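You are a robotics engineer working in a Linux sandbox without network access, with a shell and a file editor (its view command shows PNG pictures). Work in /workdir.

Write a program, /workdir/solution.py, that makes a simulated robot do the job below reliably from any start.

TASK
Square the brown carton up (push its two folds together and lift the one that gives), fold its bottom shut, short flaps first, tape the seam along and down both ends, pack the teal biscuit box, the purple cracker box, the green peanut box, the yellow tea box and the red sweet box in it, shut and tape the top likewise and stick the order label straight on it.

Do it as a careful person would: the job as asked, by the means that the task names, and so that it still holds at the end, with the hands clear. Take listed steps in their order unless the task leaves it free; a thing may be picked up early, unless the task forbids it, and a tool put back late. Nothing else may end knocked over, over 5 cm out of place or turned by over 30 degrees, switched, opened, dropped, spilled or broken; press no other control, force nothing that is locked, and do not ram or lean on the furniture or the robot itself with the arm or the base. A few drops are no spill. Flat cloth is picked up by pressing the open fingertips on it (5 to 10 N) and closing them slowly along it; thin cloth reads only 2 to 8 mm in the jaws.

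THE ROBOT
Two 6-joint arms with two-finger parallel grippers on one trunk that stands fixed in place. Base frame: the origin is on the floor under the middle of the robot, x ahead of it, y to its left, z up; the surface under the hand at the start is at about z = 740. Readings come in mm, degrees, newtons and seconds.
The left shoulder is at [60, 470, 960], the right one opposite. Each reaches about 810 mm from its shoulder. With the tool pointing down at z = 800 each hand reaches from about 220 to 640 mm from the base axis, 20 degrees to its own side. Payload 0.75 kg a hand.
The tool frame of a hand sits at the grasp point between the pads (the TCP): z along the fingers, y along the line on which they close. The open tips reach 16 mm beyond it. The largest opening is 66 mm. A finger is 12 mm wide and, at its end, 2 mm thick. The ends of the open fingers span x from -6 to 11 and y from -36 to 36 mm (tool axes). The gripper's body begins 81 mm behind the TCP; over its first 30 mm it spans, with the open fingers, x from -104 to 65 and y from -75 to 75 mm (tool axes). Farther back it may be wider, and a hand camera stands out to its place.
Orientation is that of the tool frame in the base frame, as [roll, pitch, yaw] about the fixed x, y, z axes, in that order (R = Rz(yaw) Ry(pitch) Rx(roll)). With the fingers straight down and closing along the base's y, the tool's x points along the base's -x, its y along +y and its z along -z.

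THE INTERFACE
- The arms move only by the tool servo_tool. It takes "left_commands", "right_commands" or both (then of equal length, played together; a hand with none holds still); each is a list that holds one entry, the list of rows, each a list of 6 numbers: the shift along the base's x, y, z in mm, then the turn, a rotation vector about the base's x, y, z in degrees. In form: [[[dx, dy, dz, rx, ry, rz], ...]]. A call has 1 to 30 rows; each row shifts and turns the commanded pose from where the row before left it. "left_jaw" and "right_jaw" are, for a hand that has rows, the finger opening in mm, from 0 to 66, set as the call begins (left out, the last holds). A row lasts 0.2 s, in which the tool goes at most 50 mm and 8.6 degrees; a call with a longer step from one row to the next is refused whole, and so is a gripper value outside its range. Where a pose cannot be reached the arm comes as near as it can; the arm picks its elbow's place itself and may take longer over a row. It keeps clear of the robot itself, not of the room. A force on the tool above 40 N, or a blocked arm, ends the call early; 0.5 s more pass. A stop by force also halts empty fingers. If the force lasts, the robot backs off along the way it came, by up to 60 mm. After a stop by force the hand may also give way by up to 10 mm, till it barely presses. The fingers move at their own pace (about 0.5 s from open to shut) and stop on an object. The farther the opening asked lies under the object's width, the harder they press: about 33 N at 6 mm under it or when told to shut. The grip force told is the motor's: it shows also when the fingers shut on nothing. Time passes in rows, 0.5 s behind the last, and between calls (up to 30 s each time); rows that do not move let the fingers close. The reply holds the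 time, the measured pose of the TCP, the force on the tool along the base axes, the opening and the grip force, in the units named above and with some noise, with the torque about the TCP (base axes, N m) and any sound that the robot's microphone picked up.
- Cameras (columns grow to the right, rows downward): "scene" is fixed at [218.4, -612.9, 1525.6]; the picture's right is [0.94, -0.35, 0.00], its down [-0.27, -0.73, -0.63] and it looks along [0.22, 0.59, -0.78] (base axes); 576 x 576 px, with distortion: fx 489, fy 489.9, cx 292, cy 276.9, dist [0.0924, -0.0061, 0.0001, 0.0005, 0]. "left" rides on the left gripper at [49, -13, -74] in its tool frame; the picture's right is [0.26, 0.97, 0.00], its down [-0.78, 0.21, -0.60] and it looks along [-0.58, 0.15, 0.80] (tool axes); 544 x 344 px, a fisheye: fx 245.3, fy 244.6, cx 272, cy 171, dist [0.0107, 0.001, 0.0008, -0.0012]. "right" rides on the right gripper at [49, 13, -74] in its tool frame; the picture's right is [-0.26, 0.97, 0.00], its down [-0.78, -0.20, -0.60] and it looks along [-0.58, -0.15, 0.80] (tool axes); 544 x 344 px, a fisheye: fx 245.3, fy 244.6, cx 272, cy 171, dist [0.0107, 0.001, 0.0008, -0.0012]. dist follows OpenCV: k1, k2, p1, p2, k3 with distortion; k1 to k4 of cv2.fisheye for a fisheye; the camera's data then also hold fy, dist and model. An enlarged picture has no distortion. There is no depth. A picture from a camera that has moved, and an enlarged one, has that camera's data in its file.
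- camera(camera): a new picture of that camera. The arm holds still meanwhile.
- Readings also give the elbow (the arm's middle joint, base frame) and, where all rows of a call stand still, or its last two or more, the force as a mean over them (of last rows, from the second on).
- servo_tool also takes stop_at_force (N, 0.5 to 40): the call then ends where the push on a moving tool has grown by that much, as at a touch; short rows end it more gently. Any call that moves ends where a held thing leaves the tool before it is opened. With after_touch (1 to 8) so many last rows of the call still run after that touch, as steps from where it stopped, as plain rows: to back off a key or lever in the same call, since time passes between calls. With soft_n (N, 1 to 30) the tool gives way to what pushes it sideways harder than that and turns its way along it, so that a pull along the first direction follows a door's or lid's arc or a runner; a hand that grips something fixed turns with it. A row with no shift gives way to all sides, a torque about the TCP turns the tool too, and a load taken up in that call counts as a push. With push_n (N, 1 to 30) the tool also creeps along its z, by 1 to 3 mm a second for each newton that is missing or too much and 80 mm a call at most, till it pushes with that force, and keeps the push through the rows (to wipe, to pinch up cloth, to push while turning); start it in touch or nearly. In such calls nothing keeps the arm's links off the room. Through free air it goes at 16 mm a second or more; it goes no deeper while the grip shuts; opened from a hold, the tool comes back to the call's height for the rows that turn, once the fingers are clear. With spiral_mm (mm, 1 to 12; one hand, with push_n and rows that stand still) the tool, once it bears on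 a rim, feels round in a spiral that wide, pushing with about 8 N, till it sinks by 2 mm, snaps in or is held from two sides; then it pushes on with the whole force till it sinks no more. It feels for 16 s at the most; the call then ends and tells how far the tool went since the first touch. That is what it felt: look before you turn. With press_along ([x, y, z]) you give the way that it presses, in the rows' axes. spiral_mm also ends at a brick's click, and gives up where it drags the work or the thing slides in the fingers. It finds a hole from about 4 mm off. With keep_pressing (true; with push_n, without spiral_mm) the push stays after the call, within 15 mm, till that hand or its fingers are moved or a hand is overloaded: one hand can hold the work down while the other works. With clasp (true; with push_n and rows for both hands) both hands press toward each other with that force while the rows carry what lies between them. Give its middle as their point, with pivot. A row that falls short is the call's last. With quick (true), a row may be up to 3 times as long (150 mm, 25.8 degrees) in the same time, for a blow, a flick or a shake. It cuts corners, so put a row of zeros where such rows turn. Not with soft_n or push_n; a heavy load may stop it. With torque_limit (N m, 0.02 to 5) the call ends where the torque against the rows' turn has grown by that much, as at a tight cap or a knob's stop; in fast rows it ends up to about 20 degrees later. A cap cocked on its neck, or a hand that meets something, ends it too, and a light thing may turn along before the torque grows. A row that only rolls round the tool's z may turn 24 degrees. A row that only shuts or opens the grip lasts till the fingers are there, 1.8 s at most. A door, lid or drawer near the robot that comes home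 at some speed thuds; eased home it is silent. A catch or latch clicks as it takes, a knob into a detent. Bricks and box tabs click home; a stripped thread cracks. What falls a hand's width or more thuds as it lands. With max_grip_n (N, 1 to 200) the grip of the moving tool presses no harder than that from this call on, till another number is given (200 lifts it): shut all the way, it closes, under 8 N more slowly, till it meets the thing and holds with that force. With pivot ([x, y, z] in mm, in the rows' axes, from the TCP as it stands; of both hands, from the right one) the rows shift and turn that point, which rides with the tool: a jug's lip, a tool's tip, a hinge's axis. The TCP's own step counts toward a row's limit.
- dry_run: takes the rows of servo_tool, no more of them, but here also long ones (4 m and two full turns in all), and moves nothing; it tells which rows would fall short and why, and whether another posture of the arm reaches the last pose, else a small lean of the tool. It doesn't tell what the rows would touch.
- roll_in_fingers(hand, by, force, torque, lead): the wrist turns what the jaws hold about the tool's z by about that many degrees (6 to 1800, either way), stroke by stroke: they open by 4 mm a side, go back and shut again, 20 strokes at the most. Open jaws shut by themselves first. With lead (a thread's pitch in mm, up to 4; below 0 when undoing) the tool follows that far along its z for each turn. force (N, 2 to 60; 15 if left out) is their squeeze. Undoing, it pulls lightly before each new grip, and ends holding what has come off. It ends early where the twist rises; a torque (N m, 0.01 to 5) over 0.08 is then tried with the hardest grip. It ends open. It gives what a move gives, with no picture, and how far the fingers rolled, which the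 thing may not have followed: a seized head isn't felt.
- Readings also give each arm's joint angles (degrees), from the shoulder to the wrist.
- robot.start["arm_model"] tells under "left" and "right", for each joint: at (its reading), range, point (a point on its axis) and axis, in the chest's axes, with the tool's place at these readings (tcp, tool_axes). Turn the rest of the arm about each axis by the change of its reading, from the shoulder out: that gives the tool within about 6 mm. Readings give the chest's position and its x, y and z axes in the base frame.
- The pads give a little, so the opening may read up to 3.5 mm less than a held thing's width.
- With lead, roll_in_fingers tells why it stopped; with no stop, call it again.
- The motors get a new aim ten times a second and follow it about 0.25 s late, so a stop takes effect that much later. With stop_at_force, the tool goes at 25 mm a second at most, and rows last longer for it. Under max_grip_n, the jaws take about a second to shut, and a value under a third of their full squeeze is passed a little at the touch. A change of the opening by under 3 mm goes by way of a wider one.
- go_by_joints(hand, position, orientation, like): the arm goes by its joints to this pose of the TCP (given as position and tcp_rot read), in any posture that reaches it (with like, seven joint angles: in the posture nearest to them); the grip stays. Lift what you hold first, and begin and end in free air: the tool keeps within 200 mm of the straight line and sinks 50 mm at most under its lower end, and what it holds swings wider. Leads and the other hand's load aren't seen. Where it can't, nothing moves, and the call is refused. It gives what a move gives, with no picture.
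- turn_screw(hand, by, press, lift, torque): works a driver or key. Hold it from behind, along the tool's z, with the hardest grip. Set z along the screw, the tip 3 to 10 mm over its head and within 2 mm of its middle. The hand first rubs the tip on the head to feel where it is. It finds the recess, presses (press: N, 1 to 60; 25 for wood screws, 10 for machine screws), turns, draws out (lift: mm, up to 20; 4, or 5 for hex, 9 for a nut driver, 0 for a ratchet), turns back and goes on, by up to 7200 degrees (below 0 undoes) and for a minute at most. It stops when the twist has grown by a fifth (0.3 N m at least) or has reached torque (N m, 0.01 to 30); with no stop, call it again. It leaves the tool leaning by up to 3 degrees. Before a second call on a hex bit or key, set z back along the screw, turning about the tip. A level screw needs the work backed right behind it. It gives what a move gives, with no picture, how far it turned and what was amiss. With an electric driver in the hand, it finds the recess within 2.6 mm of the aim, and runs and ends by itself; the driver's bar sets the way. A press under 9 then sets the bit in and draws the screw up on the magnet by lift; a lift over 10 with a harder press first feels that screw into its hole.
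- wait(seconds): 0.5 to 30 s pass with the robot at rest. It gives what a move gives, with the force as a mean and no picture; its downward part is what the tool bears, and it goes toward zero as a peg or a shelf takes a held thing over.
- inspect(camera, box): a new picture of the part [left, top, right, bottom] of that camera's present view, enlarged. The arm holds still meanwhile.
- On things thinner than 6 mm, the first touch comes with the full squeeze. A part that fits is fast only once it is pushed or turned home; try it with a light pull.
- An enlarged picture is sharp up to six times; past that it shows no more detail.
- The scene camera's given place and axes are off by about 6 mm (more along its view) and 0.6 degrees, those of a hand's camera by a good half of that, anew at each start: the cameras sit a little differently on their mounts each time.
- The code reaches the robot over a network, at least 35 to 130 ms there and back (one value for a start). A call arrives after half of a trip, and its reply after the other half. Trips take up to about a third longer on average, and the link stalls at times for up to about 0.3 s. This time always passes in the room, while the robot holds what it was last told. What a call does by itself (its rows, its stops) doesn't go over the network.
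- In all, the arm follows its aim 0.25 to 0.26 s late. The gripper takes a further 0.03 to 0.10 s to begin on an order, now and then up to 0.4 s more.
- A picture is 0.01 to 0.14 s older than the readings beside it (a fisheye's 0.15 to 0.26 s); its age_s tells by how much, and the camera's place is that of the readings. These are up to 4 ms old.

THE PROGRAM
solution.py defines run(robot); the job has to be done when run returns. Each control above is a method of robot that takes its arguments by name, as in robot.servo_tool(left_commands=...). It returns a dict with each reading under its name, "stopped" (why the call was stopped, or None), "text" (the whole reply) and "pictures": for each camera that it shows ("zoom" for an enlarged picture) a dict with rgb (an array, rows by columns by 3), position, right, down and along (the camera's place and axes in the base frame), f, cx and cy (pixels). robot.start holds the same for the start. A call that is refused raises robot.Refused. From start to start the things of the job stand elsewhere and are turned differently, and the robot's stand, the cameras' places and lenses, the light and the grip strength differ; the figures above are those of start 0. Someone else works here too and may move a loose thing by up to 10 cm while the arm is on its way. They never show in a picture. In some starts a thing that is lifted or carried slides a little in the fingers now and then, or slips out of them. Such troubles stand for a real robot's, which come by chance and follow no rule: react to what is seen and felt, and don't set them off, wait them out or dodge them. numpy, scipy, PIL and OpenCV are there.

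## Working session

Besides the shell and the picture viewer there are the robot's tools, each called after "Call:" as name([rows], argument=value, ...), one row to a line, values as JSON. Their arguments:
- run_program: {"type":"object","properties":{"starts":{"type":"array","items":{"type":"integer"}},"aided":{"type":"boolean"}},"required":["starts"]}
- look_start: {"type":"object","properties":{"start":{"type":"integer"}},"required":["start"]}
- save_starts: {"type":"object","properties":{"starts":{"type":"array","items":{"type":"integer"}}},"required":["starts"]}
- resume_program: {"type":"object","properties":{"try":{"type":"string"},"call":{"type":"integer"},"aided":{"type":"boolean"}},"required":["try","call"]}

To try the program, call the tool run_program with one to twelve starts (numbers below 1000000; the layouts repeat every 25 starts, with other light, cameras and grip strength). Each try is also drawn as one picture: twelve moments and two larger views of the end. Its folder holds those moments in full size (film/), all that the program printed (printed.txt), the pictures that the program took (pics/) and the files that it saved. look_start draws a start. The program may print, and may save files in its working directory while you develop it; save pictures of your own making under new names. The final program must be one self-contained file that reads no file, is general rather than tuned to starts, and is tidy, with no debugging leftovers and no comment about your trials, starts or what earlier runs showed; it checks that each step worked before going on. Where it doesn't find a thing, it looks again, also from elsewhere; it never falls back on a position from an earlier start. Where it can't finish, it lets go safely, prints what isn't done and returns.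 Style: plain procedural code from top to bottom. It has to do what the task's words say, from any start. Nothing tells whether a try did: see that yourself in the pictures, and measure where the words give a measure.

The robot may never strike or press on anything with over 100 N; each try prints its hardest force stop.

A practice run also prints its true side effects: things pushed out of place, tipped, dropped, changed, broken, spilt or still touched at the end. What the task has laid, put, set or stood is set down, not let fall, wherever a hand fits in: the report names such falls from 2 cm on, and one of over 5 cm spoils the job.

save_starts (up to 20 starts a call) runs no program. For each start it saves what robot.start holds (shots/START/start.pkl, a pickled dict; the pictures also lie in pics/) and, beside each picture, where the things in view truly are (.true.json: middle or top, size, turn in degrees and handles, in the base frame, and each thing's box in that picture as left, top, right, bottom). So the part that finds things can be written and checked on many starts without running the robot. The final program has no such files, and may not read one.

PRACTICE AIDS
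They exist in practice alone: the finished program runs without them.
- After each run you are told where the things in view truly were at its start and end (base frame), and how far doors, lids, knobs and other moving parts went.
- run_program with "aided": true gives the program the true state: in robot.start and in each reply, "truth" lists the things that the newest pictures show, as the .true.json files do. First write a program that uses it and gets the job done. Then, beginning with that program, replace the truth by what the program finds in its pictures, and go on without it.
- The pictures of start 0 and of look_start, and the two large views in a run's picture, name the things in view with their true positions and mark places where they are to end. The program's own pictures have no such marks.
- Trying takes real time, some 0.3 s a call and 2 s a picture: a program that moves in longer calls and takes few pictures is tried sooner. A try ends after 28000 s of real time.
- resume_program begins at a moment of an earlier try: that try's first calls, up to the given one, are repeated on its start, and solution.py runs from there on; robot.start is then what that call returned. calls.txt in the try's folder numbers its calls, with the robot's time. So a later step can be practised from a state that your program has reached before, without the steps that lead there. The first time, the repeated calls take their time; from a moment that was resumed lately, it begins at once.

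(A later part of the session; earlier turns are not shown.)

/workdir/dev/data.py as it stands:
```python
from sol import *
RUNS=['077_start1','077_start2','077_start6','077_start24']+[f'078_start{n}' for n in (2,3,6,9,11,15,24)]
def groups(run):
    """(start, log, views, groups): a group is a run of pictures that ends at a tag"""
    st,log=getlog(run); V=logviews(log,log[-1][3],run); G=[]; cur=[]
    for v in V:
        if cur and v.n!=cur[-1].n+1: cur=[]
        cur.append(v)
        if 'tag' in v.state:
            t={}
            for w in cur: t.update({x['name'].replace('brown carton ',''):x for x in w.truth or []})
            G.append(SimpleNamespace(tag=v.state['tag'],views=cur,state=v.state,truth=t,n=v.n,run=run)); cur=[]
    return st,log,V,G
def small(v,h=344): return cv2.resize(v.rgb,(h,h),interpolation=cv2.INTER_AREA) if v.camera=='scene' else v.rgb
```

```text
FAILED in fetch_gun call 1014 t 1752.1 Cap()

start 175: the program ran to its end; ended at 1226 s after 733 calls; force stops 0; side effects: none; picture: runs/084_start175/film.png
truly, at the start (base frame, mm): brown carton middle [395.0, -79.0, 742.0], turned -96.0 degrees; teal biscuit box middle [352.0, 155.0, 758.0], turned 19.0 degrees; brown carton inside top [345.0, -74.0, 818.0], turned -96.0 degrees; purple cracker box middle [529.0, 162.0, 760.0], turned 99.0 degrees; green peanut box middle [664.0, 102.0, 757.0], turned 141.0 degrees; yellow tea box middle [649.0, -109.0, 761.0], turned 5.0 degrees; red sweet box middle [580.0, -25.0, 753.0], turned 99.0 degrees; order label middle [644.0, -261.0, 815.0], turned -85.0 degrees; brown carton back bottom flap middle [285.0, -218.0, 751.0], turned to 0.0 degrees (shut 90.0, open 0.0); brown carton left bottom flap middle [309.0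, -35.0, 748.0], turned to 0.0 degrees (shut 90.0, open 0.0); brown carton back wall middle [378.0, -228.0, 751.0], turned to 178.0 degrees (shut 90.0, open 0.0); brown carton right bottom flap middle [285.0, -254.0, 744.0], turned to -0.0 degrees (shut 90.0, open 0.0); brown carton left wall middle [398.0, -45.0, 748.0], turned to 2.0 degrees (shut 90.0, open 0.0); brown carton right wall middle [374.0, -264.0, 744.0], turned to 2.0 degrees (shut 90.0, open 0.0); brown carton front bottom flap middle [301.0, -69.0, 742.0], turned to 0.0 degrees (shut 90.0, open 0.0); brown carton back top flap middle [472.0, -239.0, 751.0], turned to 0.0 degrees (shut 90.0, open 0.0)
truly, at the end (base frame, mm): brown carton middle [488.0, -54.0, 797.0], turned -61.0 degrees; brown carton inside top [421.0, -91.0, 748.0], turned -61.0 degrees; order label middle [389.0, -115.0, 855.0], turned 30.0 degrees; brown carton back top flap middle [390.0, -116.0, 853.0], turned to 90.3 degrees (shut 90.0, open 0.0); brown carton back wall middle [356.0, -134.0, 797.0], turned to 92.5 degrees (shut 90.0, open 0.0); brown carton right top flap middle [457.0, -159.0, 849.0], turned to 90.4 degrees (shut 90.0, open 0.0); brown carton right wall middle [476.0, -192.0, 797.0], turned to 87.5 degrees (shut 90.0, open 0.0); brown carton left top flap middle [388.0, -29.0, 848.0], turned to 92.1 degrees (shut 90.0, open 0.0); brown carton front top flap middle [454.0, -73.0, 853.0], turned to 90.3 degrees (shut 90.0, open 0.0); blue towel middle [385.0, -645.0, 767.0], its own corners [[467.0, -612.0, 768.0], [392.0, -666.0, 752.0], [437.0, -732.0, 756.0], [357.0, -568.0, 748.0]], 21% lying open; brown carton left wall middle [368.0, 4.0, 797.0], turned to 87.5 degrees (shut 90.0, open 0.0)
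truly, parts that move: brown carton back bottom flap turns from 90 (shut) to 0 (open) degrees: 0 at the start, -9.5 to 90.5 on the way, 90 at the end; brown carton left bottom flap turns from 90 (shut) to 0 (open) degrees: 0 at the start, 0 to 156.4 on the way, 89.7 at the end; brown carton back wall turns from 90 (shut) to 0 (open) degrees: 178 at the start, 45 to 178 on the way, 92.5 at the end; brown carton right bottom flap turns from 90 (shut) to 0 (open) degrees: -0 at the start, -0 to 156 on the way, 89.7 at the end; brown carton left wall turns from 90 (shut) to 0 (open) degrees: 2 at the start, 2 to 91.5 on the way, 87.5 at the end; brown carton right wall turns from 90 (shut) to 0 (open) degrees: 2 at the start, 2 to 135 on the way, 87.5 at the end; brown carton front bottom flap turns from 90 (shut) to 0 (open) degrees: 0 at the start, 0 to 90.4 on the way, 90 at the end; brown carton back top flap turns from 90 (shut) to 0 (open) degrees: 0 at the start, -1.1 to 90.4 on the way, 90.3 at the end
[481 t811 pick_box] Trying again: the right arm was stopped: stopped in row 4 (right hand): the held thing left the tool; the commanded pose is now the measured one.
end 1226.0 cpu 136 in smooth_label

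start 176: the program ran to its end; ended at 1263 s after 717 calls; force stops 0; side effects: none; picture: runs/084_start176/film.png
truly, at the start (base frame, mm): brown carton middle [420.0, -211.0, 742.0], turned -95.0 degrees; teal biscuit box middle [369.0, -20.0, 758.0], turned 25.0 degrees; brown carton inside top [371.0, -207.0, 818.0], turned -95.0 degrees; purple cracker box middle [334.0, 86.0, 760.0], turned 175.0 degrees; green peanut box middle [510.0, -49.0, 757.0], turned 5.0 degrees; yellow tea box middle [657.0, -172.0, 761.0], turned 141.0 degrees; red sweet box middle [533.0, 33.0, 753.0], turned 83.0 degrees; order label middle [638.0, -373.0, 815.0], turned -99.0 degrees; brown carton back wall middle [406.0, -361.0, 751.0], turned to 178.0 degrees (shut 90.0, open 0.0); brown carton back bottom flap middle [313.0, -352.0, 751.0], turned to 0.0 degrees (shut 90.0, open 0.0); brown carton right wall middle [403.0, -396.0, 744.0], turned to 2.0 degrees (shut 90.0, open 0.0); brown carton right bottom flap middle [313.0, -387.0, 744.0], turned to -0.0 degrees (shut 90.0, open 0.0); brown carton back top flap middle [499.0, -369.0, 751.0], turned to 0.0 degrees (shut 90.0, open 0.0); brown carton front bottom flap middle [327.0, -202.0, 742.0], turned to 0.0 degrees (shut 90.0, open 0.0); brown carton left wall middle [423.0, -176.0, 748.0], turned to 2.0 degrees (shut 90.0, open 0.0); brown carton left bottom flap middle [334.0, -168.0, 748.0], turned to 0.0 degrees (shut 90.0, open 0.0)
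truly, at the end (base frame, mm): brown carton middle [489.0, -71.0, 797.0], turned -61.0 degrees; brown carton inside top [422.0, -108.0, 748.0], turned -61.0 degrees; order label middle [396.0, -128.0, 855.0], turned 29.0 degrees; brown carton back top flap middle [391.0, -132.0, 853.0], turned to 90.2 degrees (shut 90.0, open 0.0); brown carton back wall middle [358.0, -150.0, 797.0], turned to 92.4 degrees (shut 90.0, open 0.0); brown carton right top flap middle [458.0, -176.0, 849.0], turned to 90.4 degrees (shut 90.0, open 0.0); brown carton left top flap middle [389.0, -45.0, 848.0], turned to 92.3 degrees (shut 90.0, open 0.0); brown carton right wall middle [477.0, -209.0, 797.0], turned to 87.6 degrees (shut 90.0, open 0.0); brown carton back bottom flap middle [391.0, -132.0, 742.0], turned to 90.0 degrees (shut 90.0, open 0.0); brown carton front top flap middle [456.0, -89.0, 853.0], turned to 90.3 degrees (shut 90.0, open 0.0); brown carton left wall middle [369.0, -12.0, 797.0], turned to 87.6 degrees (shut 90.0, open 0.0); brown carton left bottom flap middle [389.0, -45.0, 745.0], turned to 89.7 degrees (shut 90.0, open 0.0)
truly, parts that move: brown carton back wall turns from 90 (shut) to 0 (open) degrees: 178 at the start, 45 to 178 on the way, 92.4 at the end; brown carton back bottom flap turns from 90 (shut) to 0 (open) degrees: 0 at the start, -5.3 to 90.4 on the way, 90 at the end; brown carton right wall turns from 90 (shut) to 0 (open) degrees: 2 at the start, 2 to 135.1 on the way, 87.6 at the end; brown carton right bottom flap turns from 90 (shut) to 0 (open) degrees: -0 at the start, -0 to 153.6 on the way, 89.7 at the end; brown carton back top flap turns from 90 (shut) to 0 (open) degrees: 0 at the start, -0.8 to 90.4 on the way, 90.2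 at the end; brown carton front bottom flap turns from 90 (shut) to 0 (open) degrees: 0 at the start, 0 to 90.3 on the way, 90 at the end; brown carton left wall turns from 90 (shut) to 0 (open) degrees: 2 at the start, 2 to 92.5 on the way, 87.6 at the end; brown carton left bottom flap turns from 90 (shut) to 0 (open) degrees: 0 at the start, 0 to 153.3 on the way, 89.7 at the end
end 1262.3 cpu 121 in smooth_label

start 177: the program ran to its end; ended at 1121 s after 659 calls; force stops 0; side effects: none; picture: runs/084_start177/film.png
truly, at the start (base frame, mm): teal biscuit box middle [359.0, 225.0, 758.0], turned 2.0 degrees; brown carton inside top [384.0, 50.0, 818.0], turned -90.0 degrees; purple cracker box middle [319.0, 326.0, 760.0], turned 175.0 degrees; green peanut box middle [509.0, 253.0, 757.0], turned -135.0 degrees; yellow tea box middle [667.0, 123.0, 761.0], turned 96.0 degrees; red sweet box middle [606.0, 313.0, 753.0], turned -93.0 degrees; order label middle [649.0, -145.0, 815.0], turned -90.0 degrees; blue towel middle [385.0, -545.0, 767.0], its own corners [[467.0, -512.0, 768.0], [392.0, -566.0, 752.0], [437.0, -632.0, 756.0], [357.0, -468.0, 748.0]], 21% lying open; white tray middle [389.0, -540.0, 754.0], turned -90.0 degrees; silver foot middle [564.0, -605.0, 761.0], turned 90.0 degrees; red ticket holder middle [572.0, -518.0, 766.0], turned 180.0 degrees; yellow collar middle [547.0, -463.0, 762.0], turned 90.0 degrees; black parts block middle [594.0, -490.0, 752.0], turned -90.0 degrees; brown carton left bottom flap middle [344.0, 85.0, 748.0], turned to 0.0 degrees (shut 90.0, open 0.0); towel price card middle [649.0, -490.0, 767.0], turned -90.0 degrees; brown carton left wall middle [434.0, 85.0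, 748.0], turned to 2.0 degrees (shut 90.0, open 0.0)
truly, at the end (base frame, mm): brown carton middle [489.0, 43.0, 797.0], turned -80.0 degrees; brown carton inside top [414.0, 29.0, 748.0], turned -80.0 degrees; order label middle [385.0, 17.0, 855.0], turned 10.0 degrees; brown carton left wall middle [394.0, 138.0, 797.0], turned to 88.9 degrees (shut 90.0, open 0.0); brown carton left top flap middle [401.0, 101.0, 847.0], turned to 93.2 degrees (shut 90.0, open 0.0)
truly, parts that move: brown carton left bottom flap turns from 90 (shut) to 0 (open) degrees: 0 at the start, 0 to 167.2 on the way, 89.7 at the end; brown carton left wall turns from 90 (shut) to 0 (open) degrees: 2 at the start, 2 to 91.8 on the way, 88.9 at the end; brown carton right bottom flap turns from 90 (shut) to 0 (open) degrees: -0 at the start, -0 to 156.3 on the way, 89.7 at the end; brown carton back bottom flap turns from 90 (shut) to 0 (open) degrees: 0 at the start, -6.1 to 90.6 on the way, 90 at the end; brown carton right top flap turns from 90 (shut) to 0 (open) degrees: -0 at the start, -0 to 149.4 on the way, 92 at the end; brown carton back top flap turns from 90 (shut) to 0 (open) degrees: 0 at the start, -1.6 to 90.5 on the way, 90.4 at the end; brown carton right wall turns from 90 (shut) to 0 (open) degrees: 2 at the start, 2 to 135 on the way, 88.9 at the end; brown carton left top flap turns from 90 (shut) to 0 (open) degrees: 0 at the start, 0 to 152.7 on the way, 93.2 at the end
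[390 t672 pick_box] Trying again: the fingers missed the red box.
end 1119.8 cpu 113 in smooth_label

start 178: the program ran to its end; ended at 1164 s after 667 calls; force stops 0; side effects: none; picture: runs/084_start178/film.png
truly, at the start (base frame, mm): teal biscuit box middle [356.0, -28.0, 758.0], turned 18.0 degrees; brown carton inside top [405.0, -222.0, 818.0], turned -113.0 degrees; purple cracker box middle [362.0, 61.0, 760.0], turned -8.0 degrees; green peanut box middle [672.0, -112.0, 757.0], turned -117.0 degrees; yellow tea box middle [564.0, -43.0, 761.0], turned -19.0 degrees; red sweet box middle [552.0, 37.0, 753.0], turned 2.0 degrees; order label middle [630.0, -308.0, 815.0], turned -77.0 degrees; brown carton back wall middle [392.0, -379.0, 751.0], turned to 178.0 degrees (shut 90.0, open 0.0); brown carton back bottom flap middle [305.0, -342.0, 751.0], turned to 0.0 degrees (shut 90.0, open 0.0); brown carton left bottom flap middle [381.0, -174.0, 748.0], turned to 0.0 degrees (shut 90.0, open 0.0); brown carton right wall middle [378.0, -412.0, 744.0], turned to 2.0 degrees (shut 90.0, open 0.0); brown carton right bottom flap middle [295.0, -376.0, 744.0], turned to -0.0 degrees (shut 90.0, open 0.0); brown carton back top flap middle [478.0, -416.0, 751.0], turned to 0.0 degrees (shut 90.0, open 0.0); brown carton right top flap middle [461.0, -447.0, 744.0], turned to -0.0 degrees (shut 90.0, open 0.0); brown carton front bottom flap middle [364.0, -204.0, 742.0], turned to 0.0 degrees (shut 90.0, open 0.0); brown carton left wall middle [464.0, -209.0, 748.0], turned to 2.0 degrees (shut 90.0, open 0.0)
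truly, at the end (base frame, mm): brown carton middle [488.0, -78.0, 797.0], turned -62.0 degrees; brown carton inside top [420.0, -113.0, 748.0], turned -62.0 degrees; order label middle [391.0, -134.0, 855.0], turned 28.0 degrees; brown carton back top flap middle [388.0, -137.0, 853.0], turned to 90.2 degrees (shut 90.0, open 0.0); brown carton back wall middle [354.0, -155.0, 797.0], turned to 92.5 degrees (shut 90.0, open 0.0); brown carton right top flap middle [454.0, -182.0, 849.0], turned to 90.3 degrees (shut 90.0, open 0.0); brown carton right wall middle [473.0, -215.0, 797.0], turned to 87.5 degrees (shut 90.0, open 0.0); brown carton left top flap middle [388.0, -50.0, 849.0], turned to 89.9 degrees (shut 90.0, open 0.0); brown carton front top flap middle [454.0, -95.0, 853.0], turned to 90.2 degrees (shut 90.0, open 0.0); brown carton back bottom flap middle [388.0, -137.0, 742.0], turned to 90.0 degrees (shut 90.0, open 0.0); brown carton left wall middle [369.0, -17.0, 797.0], turned to 87.5 degrees (shut 90.0, open 0.0)
truly, parts that move: brown carton back wall turns from 90 (shut) to 0 (open) degrees: 178 at the start, 45 to 178 on the way, 92.5 at the end; brown carton back bottom flap turns from 90 (shut) to 0 (open) degrees: 0 at the start, -4.6 to 90.4 on the way, 90 at the end; brown carton left bottom flap turns from 90 (shut) to 0 (open) degrees: 0 at the start, 0 to 155.9 on the way, 89.7 at the end; brown carton right wall turns from 90 (shut) to 0 (open) degrees: 2 at the start, 2 to 135 on the way, 87.5 at the end; brown carton right bottom flap turns from 90 (shut) to 0 (open) degrees: -0 at the start, -0 to 157.6 on the way, 89.7 at the end; brown carton back top flap turns from 90 (shut) to 0 (open) degrees: 0 at the start, -1.5 to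 90.3 on the way, 90.2 at the end; brown carton right top flap turns from 90 (shut) to 0 (open) degrees: -0 at the start, -0 to 149.4 on the way, 90.3 at the end; brown carton front bottom flap turns from 90 (shut) to 0 (open) degrees: 0 at the start, 0 to 90.4 on the way, 90 at the end
end 1163.8 cpu 119 in smooth_label

start 179: the program ran to its end; ended at 1750 s after 924 calls; force stops 21, the hardest at 50 N; side effects: none; picture: runs/084_start179/film.png
truly, at the start (base frame, mm): brown carton middle [434.0, 100.0, 742.0], turned -90.0 degrees; teal biscuit box middle [359.0, 275.0, 758.0], turned 2.0 degrees; brown carton inside top [384.0, 100.0, 818.0], turned -90.0 degrees; purple cracker box middle [364.0, 355.0, 760.0], turned -2.0 degrees; green peanut box middle [639.0, 344.0, 757.0], turned -152.0 degrees; yellow tea box middle [481.0, 369.0, 761.0], turned -87.0 degrees; red sweet box middle [689.0, 211.0, 753.0], turned 157.0 degrees; order label middle [649.0, -95.0, 815.0], turned -90.0 degrees; brown carton back bottom flap middle [340.0, -50.0, 751.0], turned to 0.0 degrees (shut 90.0, open 0.0); brown carton right bottom flap middle [344.0, -85.0, 744.0], turned to -0.0 degrees (shut 90.0, open 0.0); brown carton back wall middle [434.0, -50.0, 751.0], turned to 178.0 degrees (shut 90.0, open 0.0); brown carton front bottom flap middle [340.0, 100.0, 742.0], turned to 0.0 degrees (shut 90.0, open 0.0); brown carton right wall middle [434.0, -85.0, 744.0], turned to 2.0 degrees (shut 90.0, open 0.0); brown carton left bottom flap middle [344.0, 135.0, 748.0], turned to 0.0 degrees (shut 90.0, open 0.0); brown carton left wall middle [434.0, 135.0, 748.0], turned to 2.0 degrees (shut 90.0, open 0.0); brown carton left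 top flap middle [524.0, 135.0, 748.0], turned to 0.0 degrees (shut 90.0, open 0.0)
truly, at the end (base frame, mm): brown carton middle [371.0, -88.0, 871.0], turned -29.0 degrees; teal biscuit box middle [359.0, 275.0, 758.0], turned 2.0 degrees; brown carton inside top [408.0, -21.0, 921.0], turned -29.0 degrees; purple cracker box middle [364.0, 355.0, 760.0], turned -2.0 degrees; green peanut box middle [639.0, 344.0, 757.0], turned -152.0 degrees; yellow tea box middle [481.0, 369.0, 761.0], turned -87.0 degrees; red sweet box middle [689.0, 211.0, 753.0], turned 157.0 degrees; order label middle [649.0, -95.0, 815.0], turned -90.0 degrees; blue towel middle [385.0, -495.0, 767.0], its own corners [[467.0, -462.0, 768.0], [392.0, -516.0, 752.0], [437.0, -582.0, 756.0], [357.0, -418.0, 748.0]], 21% lying open; white tray middle [389.0, -490.0, 754.0], turned -90.0 degrees; brown carton front bottom flap middle [371.0, -88.0, 965.0], turned to 0.5 degrees (shut 90.0, open 0.0); yellow collar middle [547.0, -413.0, 762.0], turned 90.0 degrees; red tape gun middle [473.0, -266.0, 769.0], turned 2.0 degrees; red ticket holder middle [572.0, -468.0, 766.0], turned 180.0 degrees; silver stem middle [600.0, -412.0, 796.0], turned 90.0 degrees; silver foot middle [564.0, -555.0, 761.0], turned 90.0 degrees
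truly, parts that move: brown carton back bottom flap turns from 90 (shut) to 0 (open) degrees: 0 at the start, -7.1 to 1 on the way, 0.1 at the end; brown carton right bottom flap turns from 90 (shut) to 0 (open) degrees: -0 at the start, -0 to 110 on the way, 65.4 at the end; brown carton back wall turns from 90 (shut) to 0 (open) degrees: 178 at the start, 45 to 178 on the way, 92.6 at the end; brown carton front bottom flap turns from 90 (shut) to 0 (open) degrees: 0 at the start, 0 to 12.6 on the way, 0.5 at the end; brown carton right wall turns from 90 (shut) to 0 (open) degrees: 2 at the start, 2 to 135 on the way, 87.4 at the end; brown carton left bottom flap turns from 90 (shut) to 0 (open) degrees: 0 at the start, 0 to 159.6 on the way, 90.9 at the end; brown carton left wall turns from 90 (shut) to 0 (open) degrees: 2 at the start, 2 to 92.4 on the way, 87.4 at the end; brown carton left top flap turns from 90 (shut) to 0 (open) degrees: 0 at the start, -1 to 0 on the way, -0.8 at the end
20 (right hand): the force on the tool passed its limit at 45 N (the readings are from after the stop); the commanded pose is now the measured one.
[571 t1096 fold_long_flap] Trying again: the right arm was stopped: stopped in row 20 (right hand): the force on the tool passed its limit at 50 N (the readings are from after the stop); the commanded pose is now the measured one.
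[611 t1169 fold_long_flap] Trying again: the right arm was stopped: stopped in row 20 (right hand): the force on the tool passed its limit at 45 N (the readings are from after the stop); the commanded pose is now the measured one.
[650 t1242 fold_long_flap] Trying again: the right arm was stopped: stopped in row 20 (right hand): the force on the tool passed its limit at 48 N (the readings are from after the stop); the commanded pose is now the measured one.
[688 t1312 fold_long_flap] Trying again: the right arm was stopped: stopped in row 20 (right hand): the force on the tool passed its limit at 47 N (the readings are from after the stop); the commanded pose is now the measured one.
[728 t1387 fold_long_flap] Trying again: the right arm was stopped: stopped in row 20 (right hand): the force on the tool passed its limit at 47 N (the readings are from after the stop); the commanded pose is now the measured one.
[763 t1456 fold_long_flap] Trying again: the right arm was stopped: stopped in row 20 (right hand): the force on the tool passed its limit at 47 N (the readings are from after the stop); the commanded pose is now the measured one.
[804 t1529 fold_long_flap] Trying again: the right arm was stopped: stopped in row 20 (right hand): the force on the tool passed its limit at 47 N (the readings are from after the stop); the commanded pose is now the measured one.
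[840 t1599 fold_long_flap] Trying again: the right arm was stopped: stopped in row 20 (right hand): the force on the tool passed its limit at 42 N (the readings are from after the stop); the commanded pose is now the measured one.
[878 t1669 fold_long_flap] Trying again: the right arm was stopped: stopped in row 20 (right hand): the force on the tool passed its limit at 49 N (the readings are from after the stop); the commanded pose is now the measured one.
[917 t1741 fold_long_flap] Trying again: the right arm was stopped: stopped in row 20 (right hand): the force on the tool passed its limit at 45 N (the readings are from after the stop); the commanded pose is now the measured one.
FAILED in recover call 923 t 1750.1 Cap()

start 180: the program ran to its end; ended at 1200 s after 722 calls; force stops 0; side effects: none; picture: runs/084_start180/film.png
truly, at the start (base frame, mm): brown carton middle [396.0, -32.0, 742.0], turned -100.0 degrees; teal biscuit box middle [389.0, 160.0, 758.0], turned 6.0 degrees; brown carton inside top [347.0, -23.0, 818.0], turned -100.0 degrees; purple cracker box middle [345.0, 254.0, 760.0], turned 7.0 degrees; green peanut box middle [648.0, 76.0, 757.0], turned -133.0 degrees; yellow tea box middle [648.0, 248.0, 761.0], turned -89.0 degrees; red sweet box middle [528.0, 206.0, 753.0], turned 63.0 degrees; order label middle [629.0, -179.0, 815.0], turned -106.0 degrees; brown carton back bottom flap middle [277.0, -163.0, 751.0], turned to 0.0 degrees (shut 90.0, open 0.0); brown carton back wall middle [369.0, -180.0, 751.0], turned to 178.0 degrees (shut 90.0, open 0.0); brown carton front bottom flap middle [303.0, -16.0, 742.0], turned to 0.0 degrees (shut 90.0, open 0.0); brown carton left bottom flap middle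 [313.0, 18.0, 748.0], turned to 0.0 degrees (shut 90.0, open 0.0); brown carton left wall middle [402.0, 2.0, 748.0], turned to 2.0 degrees (shut 90.0, open 0.0); brown carton back top flap middle [462.0, -196.0, 751.0], turned to 0.0 degrees (shut 90.0, open 0.0); brown carton front top flap middle [488.0, -49.0, 742.0], turned to 0.0 degrees (shut 90.0, open 0.0); brown carton left top flap middle [491.0, -13.0, 748.0], turned to 0.0 degrees (shut 90.0, open 0.0)
truly, at the end (base frame, mm): brown carton middle [492.0, 68.0, 797.0], turned -90.0 degrees; order label middle [378.0, 71.0, 855.0], turned -1.0 degrees; blue towel middle [385.0, -595.0, 767.0], its own corners [[467.0, -562.0, 768.0], [392.0, -616.0, 752.0], [437.0, -682.0, 756.0], [357.0, -518.0, 748.0]], 21% lying open; white tray middle [389.0, -590.0, 754.0], turned -90.0 degrees; brown carton left top flap middle [417.0, 139.0, 849.0], turned to 90.3 degrees (shut 90.0, open 0.0); brown carton left wall middle [415.0, 177.0, 797.0], turned to 87.7 degrees (shut 90.0, open 0.0); brown carton back top flap middle [376.0, 63.0, 853.0], turned to 90.2 degrees (shut 90.0, open 0.0); brown carton back wall middle [338.0, 63.0, 797.0], turned to 92.3 degrees (shut 90.0, open 0.0); yellow collar middle [547.0, -513.0, 762.0], turned 90.0 degrees; brown carton front top flap middle [454.0, 68.0, 853.0], turned to 90.2 degrees (shut 90.0, open 0.0); silver stem middle [600.0, -512.0, 796.0], turned 90.0 degrees; red ticket holder middle [572.0, -568.0, 766.0], turned 180.0 degrees; brown carton back bottom flap middle [376.0, 63.0, 742.0], turned to 90.0 degrees (shut 90.0, open 0.0); brown carton right top flap middle [413.0, -8.0, 849.0], turned to 89.9 degrees (shut 90.0, open 0.0)
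truly, parts that move: brown carton back bottom flap turns from 90 (shut) to 0 (open) degrees: 0 at the start, -15.9 to 90.4 on the way, 90 at the end; brown carton back wall turns from 90 (shut) to 0 (open) degrees: 178 at the start, 45 to 178 on the way, 92.3 at the end; brown carton front bottom flap turns from 90 (shut) to 0 (open) degrees: 0 at the start, -4.4 to 90.4 on the way, 90 at the end; brown carton left bottom flap turns from 90 (shut) to 0 (open) degrees: 0 at the start, 0 to 153.9 on the way, 89.7 at the end; brown carton left wall turns from 90 (shut) to 0 (open) degrees: 2 at the start, 2 to 91.3 on the way, 87.7 at the end; brown carton back top flap turns from 90 (shut) to 0 (open) degrees: 0 at the start, -1.4 to 90.3 on the way, 90.2 at the end; brown carton front top flap turns from 90 (shut) to 0 (open) degrees: 0 at the start, 0 to 90.4 on the way, 90.2 at the end; brown carton left top flap turns from 90 (shut) to 0 (open) degrees: 0 at the start, 0 to 149.6 on the way, 90.3 at the end
[353 t632 pick_box] Trying again: the fingers missed the red box.
end 1199.8 cpu 125 in smooth_label

start 181: the program ran to its end; ended at 1331 s after 765 calls; force stops 0; side effects: red sweet box was let fall 2 cm into its place; picture: runs/084_start181/film.png
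truly, at the start (base frame, mm): teal biscuit box middle [393.0, 70.0, 758.0], turned -13.0 degrees; brown carton inside top [377.0, -101.0, 818.0], turned -110.0 degrees; purple cracker box middle [328.0, 170.0, 760.0], turned 4.0 degrees; green peanut box middle [627.0, -53.0, 757.0], turned 126.0 degrees; yellow tea box middle [592.0, 155.0, 761.0], turned -180.0 degrees; red sweet box middle [543.0, 64.0, 753.0], turned -89.0 degrees; order label middle [630.0, -317.0, 815.0], turned -87.0 degrees; brown carton left bottom flap middle [351.0, -55.0, 748.0], turned to 0.0 degrees (shut 90.0, open 0.0); brown carton front bottom flap middle [336.0, -86.0, 742.0], turned to 0.0 degrees (shut 90.0, open 0.0); brown carton left wall middle [436.0, -85.0, 748.0], turned to 2.0 degrees (shut 90.0, open 0.0); brown carton back bottom flap middle [285.0, -227.0, 751.0], turned to 0.0 degrees (shut 90.0, open 0.0); brown carton right bottom flap middle [277.0, -262.0, 744.0], turned to -0.0 degrees (shut 90.0, open 0.0); brown carton back wall middle [374.0, -259.0, 751.0], turned to 178.0 degrees (shut 90.0, open 0.0); brown carton right wall middle [362.0, -292.0, 744.0], turned to 2.0 degrees (shut 90.0, open 0.0); brown carton left top flap middle [520.0, -115.0, 748.0], turned to 0.0 degrees (shut 90.0, open 0.0); brown carton front top flap middle [512.0, -149.0, 742.0], turned to 0.0 degrees (shut 90.0, open 0.0)
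truly, at the end (base frame, mm): brown carton middle [479.0, -35.0, 797.0], turned -62.0 degrees; order label middle [378.0, -84.0, 855.0], turned 28.0 degrees; brown carton back top flap middle [379.0, -93.0, 853.0], turned to 90.2 degrees (shut 90.0, open 0.0); brown carton back wall middle [345.0, -110.0, 797.0], turned to 91.7 degrees (shut 90.0, open 0.0); brown carton right top flap middle [446.0, -138.0, 849.0], turned to 90.2 degrees (shut 90.0, open 0.0); brown carton right wall middle [464.0, -172.0, 797.0], turned to 88.3 degrees (shut 90.0, open 0.0); brown carton front top flap middle [445.0, -53.0, 853.0], turned to 90.2 degrees (shut 90.0, open 0.0); brown carton left top flap middle [379.0, -7.0, 849.0], turned to 89.9 degrees (shut 90.0, open 0.0); brown carton back bottom flap middle [379.0, -93.0, 742.0], turned to 90.0 degrees (shut 90.0, open 0.0)
truly, parts that move: brown carton left bottom flap turns from 90 (shut) to 0 (open) degrees: 0 at the start, 0 to 155.3 on the way, 89.7 at the end; brown carton front bottom flap turns from 90 (shut) to 0 (open) degrees: 0 at the start, 0 to 90.4 on the way, 90 at the end; brown carton left wall turns from 90 (shut) to 0 (open) degrees: 2 at the start, 2 to 90.7 on the way, 88.3 at the end; brown carton back bottom flap turns from 90 (shut) to 0 (open) degrees: 0 at the start, -8.2 to 90.4 on the way, 90 at the end; brown carton right bottom flap turns from 90 (shut) to 0 (open) degrees: -0 at the start, -0 to 152.3 on the way, 89.7 at the end; brown carton back wall turns from 90 (shut) to 0 (open) degrees: 178 at the start, 45 to 178 on the way, 91.7 at the end; brown carton right wall turns from 90 (shut) to 0 (open) degrees: 2 at the start, 2 to 135 on the way, 88.3 at the end; brown carton left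 top flap turns from 90 (shut) to 0 (open) degrees: 0 at the start, 0 to 141.4 on the way, 89.9 at the end
end 1330.4 cpu 153 in smooth_label

start 182: the program ran to its end; ended at 1212 s after 767 calls; force stops 0; side effects: none; picture: runs/084_start182/film.png
truly, at the start (base frame, mm): brown carton middle [413.0, -13.0, 742.0], turned -86.0 degrees; teal biscuit box middle [335.0, 173.0, 758.0], turned -3.0 degrees; brown carton inside top [363.0, -16.0, 818.0], turned -86.0 degrees; purple cracker box middle [362.0, 276.0, 760.0], turned -2.0 degrees; green peanut box middle [498.0, 191.0, 757.0], turned 152.0 degrees; yellow tea box middle [671.0, 127.0, 761.0], turned 123.0 degrees; red sweet box middle [596.0, 271.0, 753.0], turned -180.0 degrees; order label middle [622.0, -222.0, 815.0], turned -89.0 degrees; brown carton front bottom flap middle [319.0, -19.0, 742.0], turned to 0.0 degrees (shut 90.0, open 0.0); brown carton left bottom flap middle [321.0, 17.0, 748.0], turned to 0.0 degrees (shut 90.0, open 0.0); brown carton back bottom flap middle [329.0, -168.0, 751.0], turned to 0.0 degrees (shut 90.0, open 0.0); brown carton right bottom flap middle [335.0, -203.0, 744.0], turned to -0.0 degrees (shut 90.0, open 0.0); brown carton left wall middle [411.0, 22.0, 748.0], turned to 2.0 degrees (shut 90.0, open 0.0); brown carton back wall middle [422.0, -162.0, 751.0], turned to 178.0 degrees (shut 90.0, open 0.0); brown carton left top flap middle [500.0, 28.0, 748.0], turned to 0.0 degrees (shut 90.0, open 0.0); brown carton right wall middle [425.0, -198.0, 744.0], turned to 2.0 degrees (shut 90.0, open 0.0)
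truly, at the end (base frame, mm): brown carton middle [490.0, -22.0, 797.0], turned -81.0 degrees; order label middle [380.0, -39.0, 855.0], turned 9.0 degrees; brown carton right top flap middle [424.0, -110.0, 848.0], turned to 92.0 degrees (shut 90.0, open 0.0); brown carton back top flap middle [377.0, -45.0, 853.0], turned to 90.2 degrees (shut 90.0, open 0.0); brown carton back wall middle [339.0, -51.0, 797.0], turned to 92.4 degrees (shut 90.0, open 0.0); brown carton right wall middle [431.0, -147.0, 797.0], turned to 87.6 degrees (shut 90.0, open 0.0); brown carton right bottom flap middle [424.0, -110.0, 745.0], turned to 89.7 degrees (shut 90.0, open 0.0)
truly, parts that move: brown carton front bottom flap turns from 90 (shut) to 0 (open) degrees: 0 at the start, 0 to 90.4 on the way, 90 at the end; brown carton left bottom flap turns from 90 (shut) to 0 (open) degrees: 0 at the start, 0 to 155.5 on the way, 89.7 at the end; brown carton back bottom flap turns from 90 (shut) to 0 (open) degrees: 0 at the start, -9.2 to 90.4 on the way, 90 at the end; brown carton right bottom flap turns from 90 (shut) to 0 (open) degrees: -0 at the start, -0 to 155.2 on the way, 89.7 at the end; brown carton left wall turns from 90 (shut) to 0 (open) degrees: 2 at the start, 2 to 93.4 on the way, 87.6 at the end; brown carton back wall turns from 90 (shut) to 0 (open) degrees: 178 at the start, 45 to 178 on the way, 92.4 at the end; brown carton left top flap turns from 90 (shut) to 0 (open) degrees: 0 at the start, 0 to 144 on the way, 89.9 at the end; brown carton right wall turns from 90 (shut) to 0 (open) degrees: 2 at the start, 2 to 135 on the way, 87.6 at the end
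[306 t529 pick_box] Trying again: the fingers missed the green box.
[433 t691 pick_box] Trying again: the yellow box slipped in the fingers.
[686 t1085 slide_carton] Trying again: the carton is not where it was.
end 1211.8 cpu 130 in smooth_label

start 183: the program ran to its end; ended at 1120 s after 635 calls; force stops 0; side effects: green peanut box was let fall 2 cm into its place; picture: runs/084_start183/film.png
truly, at the start (base frame, mm): teal biscuit box middle [464.0, 193.0, 758.0], turned -24.0 degrees; brown carton inside top [298.0, 5.0, 818.0], turned -80.0 degrees; purple cracker box middle [323.0, 226.0, 760.0], turned -56.0 degrees; green peanut box middle [581.0, 68.0, 757.0], turned -159.0 degrees; yellow tea box middle [635.0, 245.0, 761.0], turned 123.0 degrees; red sweet box middle [586.0, -61.0, 753.0], turned -78.0 degrees; order label middle [637.0, -191.0, 815.0], turned -85.0 degrees; brown carton back bottom flap middle [279.0, -151.0, 751.0], turned to 0.0 degrees (shut 90.0, open 0.0); brown carton left wall middle [341.0, 47.0, 748.0], turned to 2.0 degrees (shut 90.0, open 0.0); brown carton front bottom flap middle [255.0, -3.0, 742.0], turned to 0.0 degrees (shut 90.0, open 0.0); brown carton back wall middle [372.0, -135.0, 751.0], turned to 178.0 degrees (shut 90.0, open 0.0); brown carton left bottom flap middle [253.0, 33.0, 748.0], turned to 0.0 degrees (shut 90.0, open 0.0); brown carton right bottom flap middle [289.0, -185.0, 744.0], turned to -0.0 degrees (shut 90.0, open 0.0); brown carton left top flap middle [430.0, 62.0, 748.0], turned to 0.0 degrees (shut 90.0, open 0.0); brown carton right wall middle [378.0, -170.0, 744.0], turned to 2.0 degrees (shut 90.0, open 0.0); brown carton front top flap middle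 [440.0, 28.0, 742.0], turned to 0.0 degrees (shut 90.0, open 0.0)
truly, at the end (base frame, mm): brown carton middle [486.0, -5.0, 797.0], turned -70.0 degrees; teal biscuit box middle [445.0, -112.0, 765.0], turned 21.0 degrees; order label middle [383.0, -48.0, 855.0], turned 19.0 degrees; blue towel middle [385.0, -595.0, 767.0], its own corners [[467.0, -562.0, 768.0], [392.0, -616.0, 752.0], [437.0, -682.0, 756.0], [357.0, -518.0, 748.0]], 21% lying open; white tray middle [389.0, -590.0, 754.0], turned -90.0 degrees; yellow collar middle [547.0, -513.0, 762.0], turned 90.0 degrees; red ticket holder middle [572.0, -568.0, 766.0], turned 180.0 degrees; red tape gun middle [521.0, -378.0, 769.0], turned 18.0 degrees
truly, parts that move: brown carton back bottom flap turns from 90 (shut) to 0 (open) degrees: 0 at the start, -14.8 to 90.4 on the way, 90 at the end; brown carton left wall turns from 90 (shut) to 0 (open) degrees: 2 at the start, 2 to 92.7 on the way, 88.3 at the end; brown carton front bottom flap turns from 90 (shut) to 0 (open) degrees: 0 at the start, 0 to 90.4 on the way, 90 at the end; brown carton back wall turns from 90 (shut) to 0 (open) degrees: 178 at the start, 45 to 178 on the way, 91.7 at the end; brown carton left bottom flap turns from 90 (shut) to 0 (open) degrees: 0 at the start, 0 to 154.8 on the way, 89.7 at the end; brown carton right bottom flap turns from 90 (shut) to 0 (open) degrees: -0 at the start, -0 to 156 on the way, 89.7 at the end; brown carton left top flap turns from 90 (shut) to 0 (open) degrees: 0 at the start, 0 to 141.4 on the way, 89.9 at the end; brown carton right wall turns from 90 (shut) to 0 (open) degrees: 2 at the start, 2 to 135 on the way, 88.3 at the end
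solution.py:2878: UserWarning: Optimal rotation is not uniquely or poorly defined for the given sets of vectors.
  R = Rotation.align_vectors(b - b.mean(0), a - a.mean(0))[0].as_matrix()
end 1119.5 cpu 117 in smooth_label
```

```bash
cd /workdir; cat dev/b1.py | head -60; ls runs/084_start179 runs/084_start179/pics | head -20; grep -v '^     ' runs/084_start179/marks.txt | cut -c1-210 | sed -n 1,90p
```

```text
from data import *
B1=[f'079_start{n}' for n in (100,101,102,103,106,108,109,111,118,119,123)]
def loadb(run,first=None):
    st,log=getlog(run); files=sorted((f for f in glob.glob(f'/workdir/runs/{run}/pics/*.png') if '/000_' not in f),key=lambda f:int(f.split('/')[-1].split('_')[0]))
    idx={}; k=0
    for n,e in enumerate(log):
        if e[0] in('camera','inspect'): idx[n]=files[k]; k+=1
    return SimpleNamespace(run=run,st=st,log=log,idx=idx,tags=[n+1 for n,e in enumerate(log) if 'tag' in e[3]])
def setS(state): vars(S).update({k:(dict(v) if isinstance(v,dict) else list(v) if isinstance(v,list) else v) for k,v in state.items()})
def at(R,n):
    """state after call n (1-based); the pictures that end there; truth"""
    V=[];m=n-1;t={}
    while m>=0 and R.log[m][0] in('camera','inspect','wait'):
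        name,kw,r,st=R.log[m]
        if m<n-1 and 'tag' in st: break
        if name!='wait':
            setS(st); key=kw['camera'] if name=='camera' else 'zoom'; pic=dict(r['pictures'][key]); pic['rgb']=np.array(Image.open(R.idx[m]).convert('RGB'))
            V.insert(0,as_view(kw['camera'],pic))
            for x in r.get('truth') or []: t.setdefault(x['name'].replace('brown carton ',''),x)
        m-=1
    setS(R.log[n-1][3]); TRUTH.clear(); TRUTH.update(t)
    return V
def around(view,im,point,mm,size=300):
    c=project(view,point); h=max(12,mm/2*view.focal[0]/norm(point-view.pose[:3,3]))
    M=np.array([[size/2/h,0,size/2-c[0]*size/2/h],[0,size/2/h,size/2-c[1]*size/2/h]])
    return cv2.warpAffine(im,M,(size,size),flags=cv2.INTER_CUBIC),M
def label_im(im,text):
    im=im.copy(); cv2.putText(im,text,(3,14),0,.5,(255,255,0),1); return im
def reading_at(R,n):
    return next(e[2] for e in R.log[:n][::-1] if 'left_gripper_width' in e[2])
runs/084_start179:
calls.txt
film
film.png
log2.pkl
marks.txt
pics
printed.txt
solution.py

runs/084_start179/pics:
000_left.json
000_left.png
000_right.json
000_right.png
000_scene.json
000_scene.png
004_scene.json
004_scene.png
006_left.json
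  <4> label s ok [104] 0.85/1.0 0.98/1.0 0.99/1.0 [636. -84.] h0 moved 136,46,0 err -13,11,0.0 0.2s
inliers [ 66  72 111 111  68 128 189 101 104 104  22   6 167 158 109]
  <27> label lrlr ok [799] 0.76/8.9 0.98/9.1 0.64/8.8 [652. -93.] h0 moved 17,-10,0 err 3,2,0.0 1.2s
  <27> gun lrlr ok [879] 0.65/7.0 0.97/7.9 [ 478. -265.] h3 moved -22,-135,3 err 5,1,1.2 1.7s
  <27> teal lrlr ok [700] 0.74/3.9 0.83/3.3 0.02/3.3 [358. 277.] h1 moved -142,407,1 err -1,2,-1.2 1.3s
  <27> green lrlr ok [588] 0.60/6.4 0.59/5.4 0.07/5.4 [640. 346.] h28 moved 140,476,28 err 1,2,-0.2 1.0s
  <27> yellow lrlr ok [743] 0.66/6.0 0.81/5.0 0.33/5.0 [482. 370.] h-88 moved -18,500,-88 err 1,1,-0.8 1.0s
  <27> purple lrlr ok [492] 0.64/3.8 0.66/3.6 0.04/3.6 [363. 355.] h-2 moved -137,485,-2 err -1,-0,-0.5 1.2s
  <27> red lrlr ok [517] 0.55/6.1 0.88/5.2 0.05/5.2 [691. 214.] h-25 moved 191,344,-25 err 2,3,-1.7 0.6s
  <27> carton s ok [-4, 74, 79] 0.52/0.7 1.00/0.4 [435. 104.] h1 angle 2 moved 15,43,1 0.5s
  <27> label lrlr ok [864] 0.79/9.0 0.99/9.2 0.67/8.8 [653. -94.] h1 moved 1,-1,1 err 4,1,0.7 0.2s
  <27> gun lrlr ok [938] 0.68/7.0 0.98/7.9 [ 478. -265.] h2 moved 0,0,-1 err 5,1,0.2 0.3s
  <27> teal lrlr ok [716] 0.75/3.9 0.84/3.3 0.01/3.3 [359. 277.] h1 moved 1,0,0 err 0,2,-1.2 0.3s
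  <27> green lrlr ok [626] 0.63/6.4 0.60/5.4 0.05/5.4 [640. 346.] h28 moved 0,0,0 err 1,2,-0.2 0.2s
  <27> yellow lrlr ok [792] 0.67/5.9 0.83/5.0 0.31/5.0 [482. 370.] h-88 moved 0,0,0 err 1,1,-0.8 0.2s
  <27> purple lrlr ok [520] 0.64/3.8 0.67/3.6 0.03/3.6 [364. 355.] h-2 moved 2,0,1 err 0,-0,0.3 0.2s
  <27> red lrlr ok [546] 0.57/6.1 0.89/5.2 0.04/5.2 [692. 213.] h-25 moved 1,-1,0 err 3,2,-1.7 0.2s
  <27> carton lrlr ok [193, 192, 230] 0.37/3.5 1.00/1.9 [435. 101.] h1 angle 2 moved 0,-3,-0 1.1s
  <28> carton s ok [88, 86, 88] 0.56/0.7 1.00/0.4 [435. 102.] h1 angle 2 moved 0,1,-0 0.6s
== square_up [] call 28 t 36 cpu 20
  <35> carton slr ok [73, 73, 73] 0.44/0.9 0.99/0.5 [435. 101.] h1 angle 2 moved 0,-1,-0 err 1,1,0.5 TRUE h0 angle 2 1.1s
[38] landed {'left': np.float64(-0.2678697591660466), 'right': np.float64(1.615113803650729)} |L [ 16 124   2] e[-3  2  2] r1 F[-14  10  21] w0 |R [ -38 -274    4] e[-2 -2  2] r0 F[-7 -8 21] w0
[43] shoved |L [ 19 125   2] e[0 3 0] r1 F[-3  3  7] w0 |R [ -39 -251    7] e[-3  7  1] r0 F[-8 -9  3] w0
[44] opening 2 12 375.9 |L [ 19 126   2] e[0 1 0] r0 F[ 3 10  1] w0 |R [ -36 -250    7] e[4 1 1] r1 F[ -8 -18   9] w0
[45] opening 7 17 375.5 |L [ 19 127   2] e[0 1 0] r0 F[10 13  8] w0 |R [ -36 -248   20] e[3 2 0] r1 F[  2 -16  -8] w0
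[46] opening 14 19 373.6 |L [ 19 127   2] e[0 1 0] r0 F[ 5 14  4] w0 |R [ -35 -244   42] e[5 3 5] r1 F[ -2 -20  -6] w0
[47] opening 24 18 367.1 |L [ 19 127   2] e[0 1 0] r0 F[ 7 13  4] w0 |R [ -32 -231   75] e[ 7  7 13] r3 F[ -1 -19   1] w0
[48] opening 32 11 362.6 |L [ 19 128   2] e[0 1 0] r0 F[9 7 1] w0 |R [ -36 -224   87] e[3 5 6] r1 F[ -7 -16   5] w0
[49] opening 40 7 357.1 |L [ 19 128   2] e[0 0 0] r0 F[9 4 4] w0 |R [ -38 -216   99] e[2 2 0] r0 F[ -9 -13   2] w0
[50] opening 50 5 346.9 |L [21 94  3] e[ 2  4 -3] r0 F[-7 10  2] w0 |R [ -41 -235  117] e[-1  2 -2] r0 F[ -9 -13   2] w0
[51] opening 60 4 332.4 |L [21 57  5] e[ 2  4 -2] r0 F[-8 11  2] w0 |R [ -40 -251  133] e[ 0  1 -2] r0 F[ -8 -12   2] w0
[52] opening 70 4 314.7 |L [20 22 10] e[ 2  4 -1] r0 F[-8 10  3] w0 |R [ -40 -264  145] e[ 0  1 -2] r0 F[ -8 -12   3] w0
[53] opening 82 3 289.9 |L [ 19 -22  13] e[ 1  2 -1] r0 F[-8 10  4] w0 |R [ -40 -276  155] e[ 0  1 -1] r0 F[ -7 -10   4] w0
[54] pressed |L [ 20 -22  13] e[ 1  1 -1] r0 F[-7 10  3] w0 |R [ -38 -262  157] e[ 2 -1 -1] r1 F[ -4 -10  17] w0
[57] past |R [ -34 -234  156] e[ 6 -3  1] r1 F[-4 -9 13] w0
[58] past |R [ -31 -206  151] e[ 9 -6  4] r2 F[ 3 -4 16] w0
[59] past |R [ -44 -171  121] e[ -5   2 -11] r1 F[ -8 -12   4] w0
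[60] past |R [ -37 -153  115] e[ 2 -3  1] r0 F[ -8 -15  15] w0
[62] squared |R [ -39 -310  206] e[ 0 -1 -1] r0 F[10 10 -1] w0
  <64> carton s ok [-31, 39, 44, 20, 28, 12, 19, 7, 10, 11, 19, -15, -5] 0.39/0.7 1.00/0.4 [408. -44.] h-10 angle 90 moved -29,-2,-10 err 3,7,0.2 TRUE h-10 angle 92 2.2s
== peer [] call 65 t 118 cpu 24
  <69> carton sr ok [-49, 58, 64, -10, -1, -21, -13, -22, -18, -12, 0, -36, -28] 0.40/0.9 1.00/0.5 [408. -44.] h-10 angle 90 moved -29,-2,-11 err 3,7,-0.1 TRUE h-10 angle 92 3.1s
== best_place [] call 69 t 133 cpu 28
   -> [375. -70.] 148
== stand_up [] call 69 t 133 cpu 30
  <73> carton sr ok [84, 83, 83] 0.46/0.9 0.97/0.6 [408. -44.] h-9 angle 90 moved 1,0,1 err 3,7,0.5 TRUE h-10 angle 92 0.7s
[77] pinched |R [-90 -15 160] e[3 2 9] r2 F[ 0 -1  6] w3
[78] swung |R [-11 -35 279] e[0 2 1] r1 F[-6 -9 -5] w2
[79] down |R [-11 -36 261] e[0 1 0] r1 F[3 3 5] w2
[81] upright |R [ 20  39 226] e[0 0 1] r0 F[ -5 -10  -2] w54
  <84> carton s ok [65, 79, 82, 10, 18, 0, 5] 0.51/0.5 0.96/0.4 [390. -54.] h148 legs 74 [0, 0, 0, 0] moved 15,16,0 err 4,6,0.5 TRUE h148 legs 74 [0, 0, 1, 0] 1.2s
  <85> carton s ok [79, 75, 79] 0.50/0.5 0.96/0.4 [391. -55.] h148 legs 74 [0, 0, 0, 0] moved 1,-1,-0 err 5,5,0.3 TRUE h148 legs 74 [0, 0, 1, 0] 0.6s
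== fold_short_flap [0] call 85 t 168 cpu 33
  <87> carton s ok [50, 49, 52] 0.42/0.4 0.97/0.3 [388. -76.] h137 legs 74 [0, 0, 0, 0] moved -3,-21,-11 err 1,-16,-10.5 TRUE h148 legs 74 [0, 0, 1, 1] 0.6s
[90] astride |R [-88 -34 185] e[ 2 -4 14] r2 F[ 1  1 22] w66
[91] low |R [-87 -41 182] e[  5 -11  34] r4 F[ 1 -3 36] w50
[92] squeezed |R [-92 -43 182] e[  9 -13  34] r5 F[ 3  8 24] w24
[95] left |R [-88 -28 300] e[ 2  2 -1] r0 F[ 1  2 -4] w66
  <98> carton sr ok [-7, 54, 58, 36, 55] 0.52/0.3 0.91/0.3 [400. -38.] h146 legs 74 [90, 0, 0, 0] moved 12,38,9 err 6,7,1.4 TRUE h144 legs 74 [65, 0, 1, 1] 1.1s
== peer [] call 100 t 205 cpu 35
  <104> carton sr ok [-31, 41, 49, 45, 43] 0.34/0.7 0.98/0.6 [401. -41.] h144 legs 74 [90, 0, 0, 0] moved 13,35,7 err 5,5,-0.3 TRUE h144 legs 74 [65, 0, 1, 0] 1.1s
== fold_short_flap [1] call 104 t 218 cpu 37
  <106> carton s ok [36, 35, 37] 0.39/0.4 0.98/0.3 [396. -44.] h145 legs 74 [90, 0, 0, 0] moved -4,-3,1 err 2,1,-0.1 TRUE h145 legs 74 [65, 0, 1, 1] 0.6s
[109] astride |R [ 95 -28 165] e[ 5  2 -6] r1 F[ 0 -1  8] w66
[110] low |R [ 92 -28 140] e[ 0  2 -8] r1 F[1 0 6] w50
[111] squeezed |R [102 -30 143] e[ 1  0 -5] r0 F[-1  7 -2] w21
[114] left |R [ 91 -31 302] e[ 1 -1  1] r0 F[-1 10 -4] w66
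  <117> carton sr ok [61, 59, 62, 44, 43] 0.39/0.6 0.96/0.5 [397. -37.] h144 legs 74 [90, 90, 0, 0] moved 1,7,-1 err 4,5,-1.4 TRUE h145 legs 74 [65, 92, 1, 1] 1.2s
== best_place [] call 117 t 250 cpu 38
   -> [375. -70.] 148
== slide_carton [] call 117 t 250 cpu 40
  <127> carton sl ok [34, 34, 35] 0.32/0.6 0.95/0.5 [395. -40.] h143 legs 74 [90, 90, 0, 0] moved -2,-4,-1 err 2,2,-2.6 TRUE h145 legs 74 [65, 92, 0, 0] 0.7s
[129] clasped |L [115   0 104] e[ 1  2 -3] r1 F[19 -6  4] w60 |R [-119   -5  107] e[-6  1  0] r0 F[-14  -3  -4] w0
[130] moved |L [114  47 104] e[ 2  1 -3] r1 F[18 -6  4] w60 |R [-119   28  107] e[-4  2  0] r0 F[-19 -15  -5] w0
  <136> carton s ok [45, 45, 46, 43, 46] 0.38/0.5 0.94/0.3 [373. -72.] h147 legs 74 [90, 90, 0, 0] moved -2,-2,-1 err 4,3,-2.6 TRUE h149 legs 74 [65, 0, 1, 0] 0.8s
== fold_long_flap [2] call 136 t 288 cpu 42
  <140> carton s ok [41, 40, 40] 0.45/0.3 0.87/0.2 [373. -72.] h147 legs 74 [90, 90, 0, 0] moved 0,0,0 err 3,4,-2.3 TRUE h149 legs 74 [65, 92, 1, 1] 0.6s
  [143] STOP stopped in row 20 (right hand): the force on the tool passed its limit at 45 N (the readings are from after the stop); the commanded pose is now the measured one
Trying again: the right arm was stopped: stopped in row 20 (right hand): the force on the tool passed its limit at 45 N (the readings are from after the stop); the commanded pose is now the measured one.
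== recover [] call 143 t 301 cpu 43
  <151> carton s ok [-35, 37, 44, 37, 44, 27] 0.38/0.5 0.92/0.4 [406.  -9.] h146 legs 74 [90, 90, 0, 0] moved 32,63,-1 err 5,4,-1.7 TRUE h148 legs 74 [0, 0, 1, 0] 1.0s
== peer [] call 152 t 311 cpu 44
  <156> carton sr ok [-52, 41, 48, 41, 48, 27] 0.31/1.0 0.94/0.7 [406.  -9.] h146 legs 74 [90, 90, 0, 0] moved 33,63,-1 err -31,71,56.9 TRUE h89 legs 74 [0, 0, 1, 0] 1.3s
== best_place [] call 156 t 324 cpu 45
   -> [375. -70.] 148
== slide_carton [] call 156 t 324 cpu 46
  <165> carton sl ok [28, 25, 27] 0.32/0.7 0.90/0.5 [405. -12.] h146 legs 74 [90, 90, 0, 0] moved -1,-3,-0 err 2,2,-2.7 TRUE h148 legs 74 [65, 92, 0, 0] 0.7s
[169] clasped |L [115  -2 109] e[1 1 2] r0 F[20 -6  4] w60 |R [-119   -3  109] e[-6  0  2] r1 F[-14  -5  -4] w0
[170] moved |L [105  70 109] e[0 1 2] r0 F[18 -8  4] w60 |R [-129   61  108] e[-7  1  1] r1 F[-19 -11  -6] w0
  <176> carton s ok [42, 39, 41, 37, 41] 0.37/0.5 0.94/0.3 [374. -73.] h147 legs 74 [90, 90, 0, 0] moved -1,-3,-1 err 4,3,-2.7 TRUE h150 legs 74 [65, 0, 1, 0] 0.9s
```

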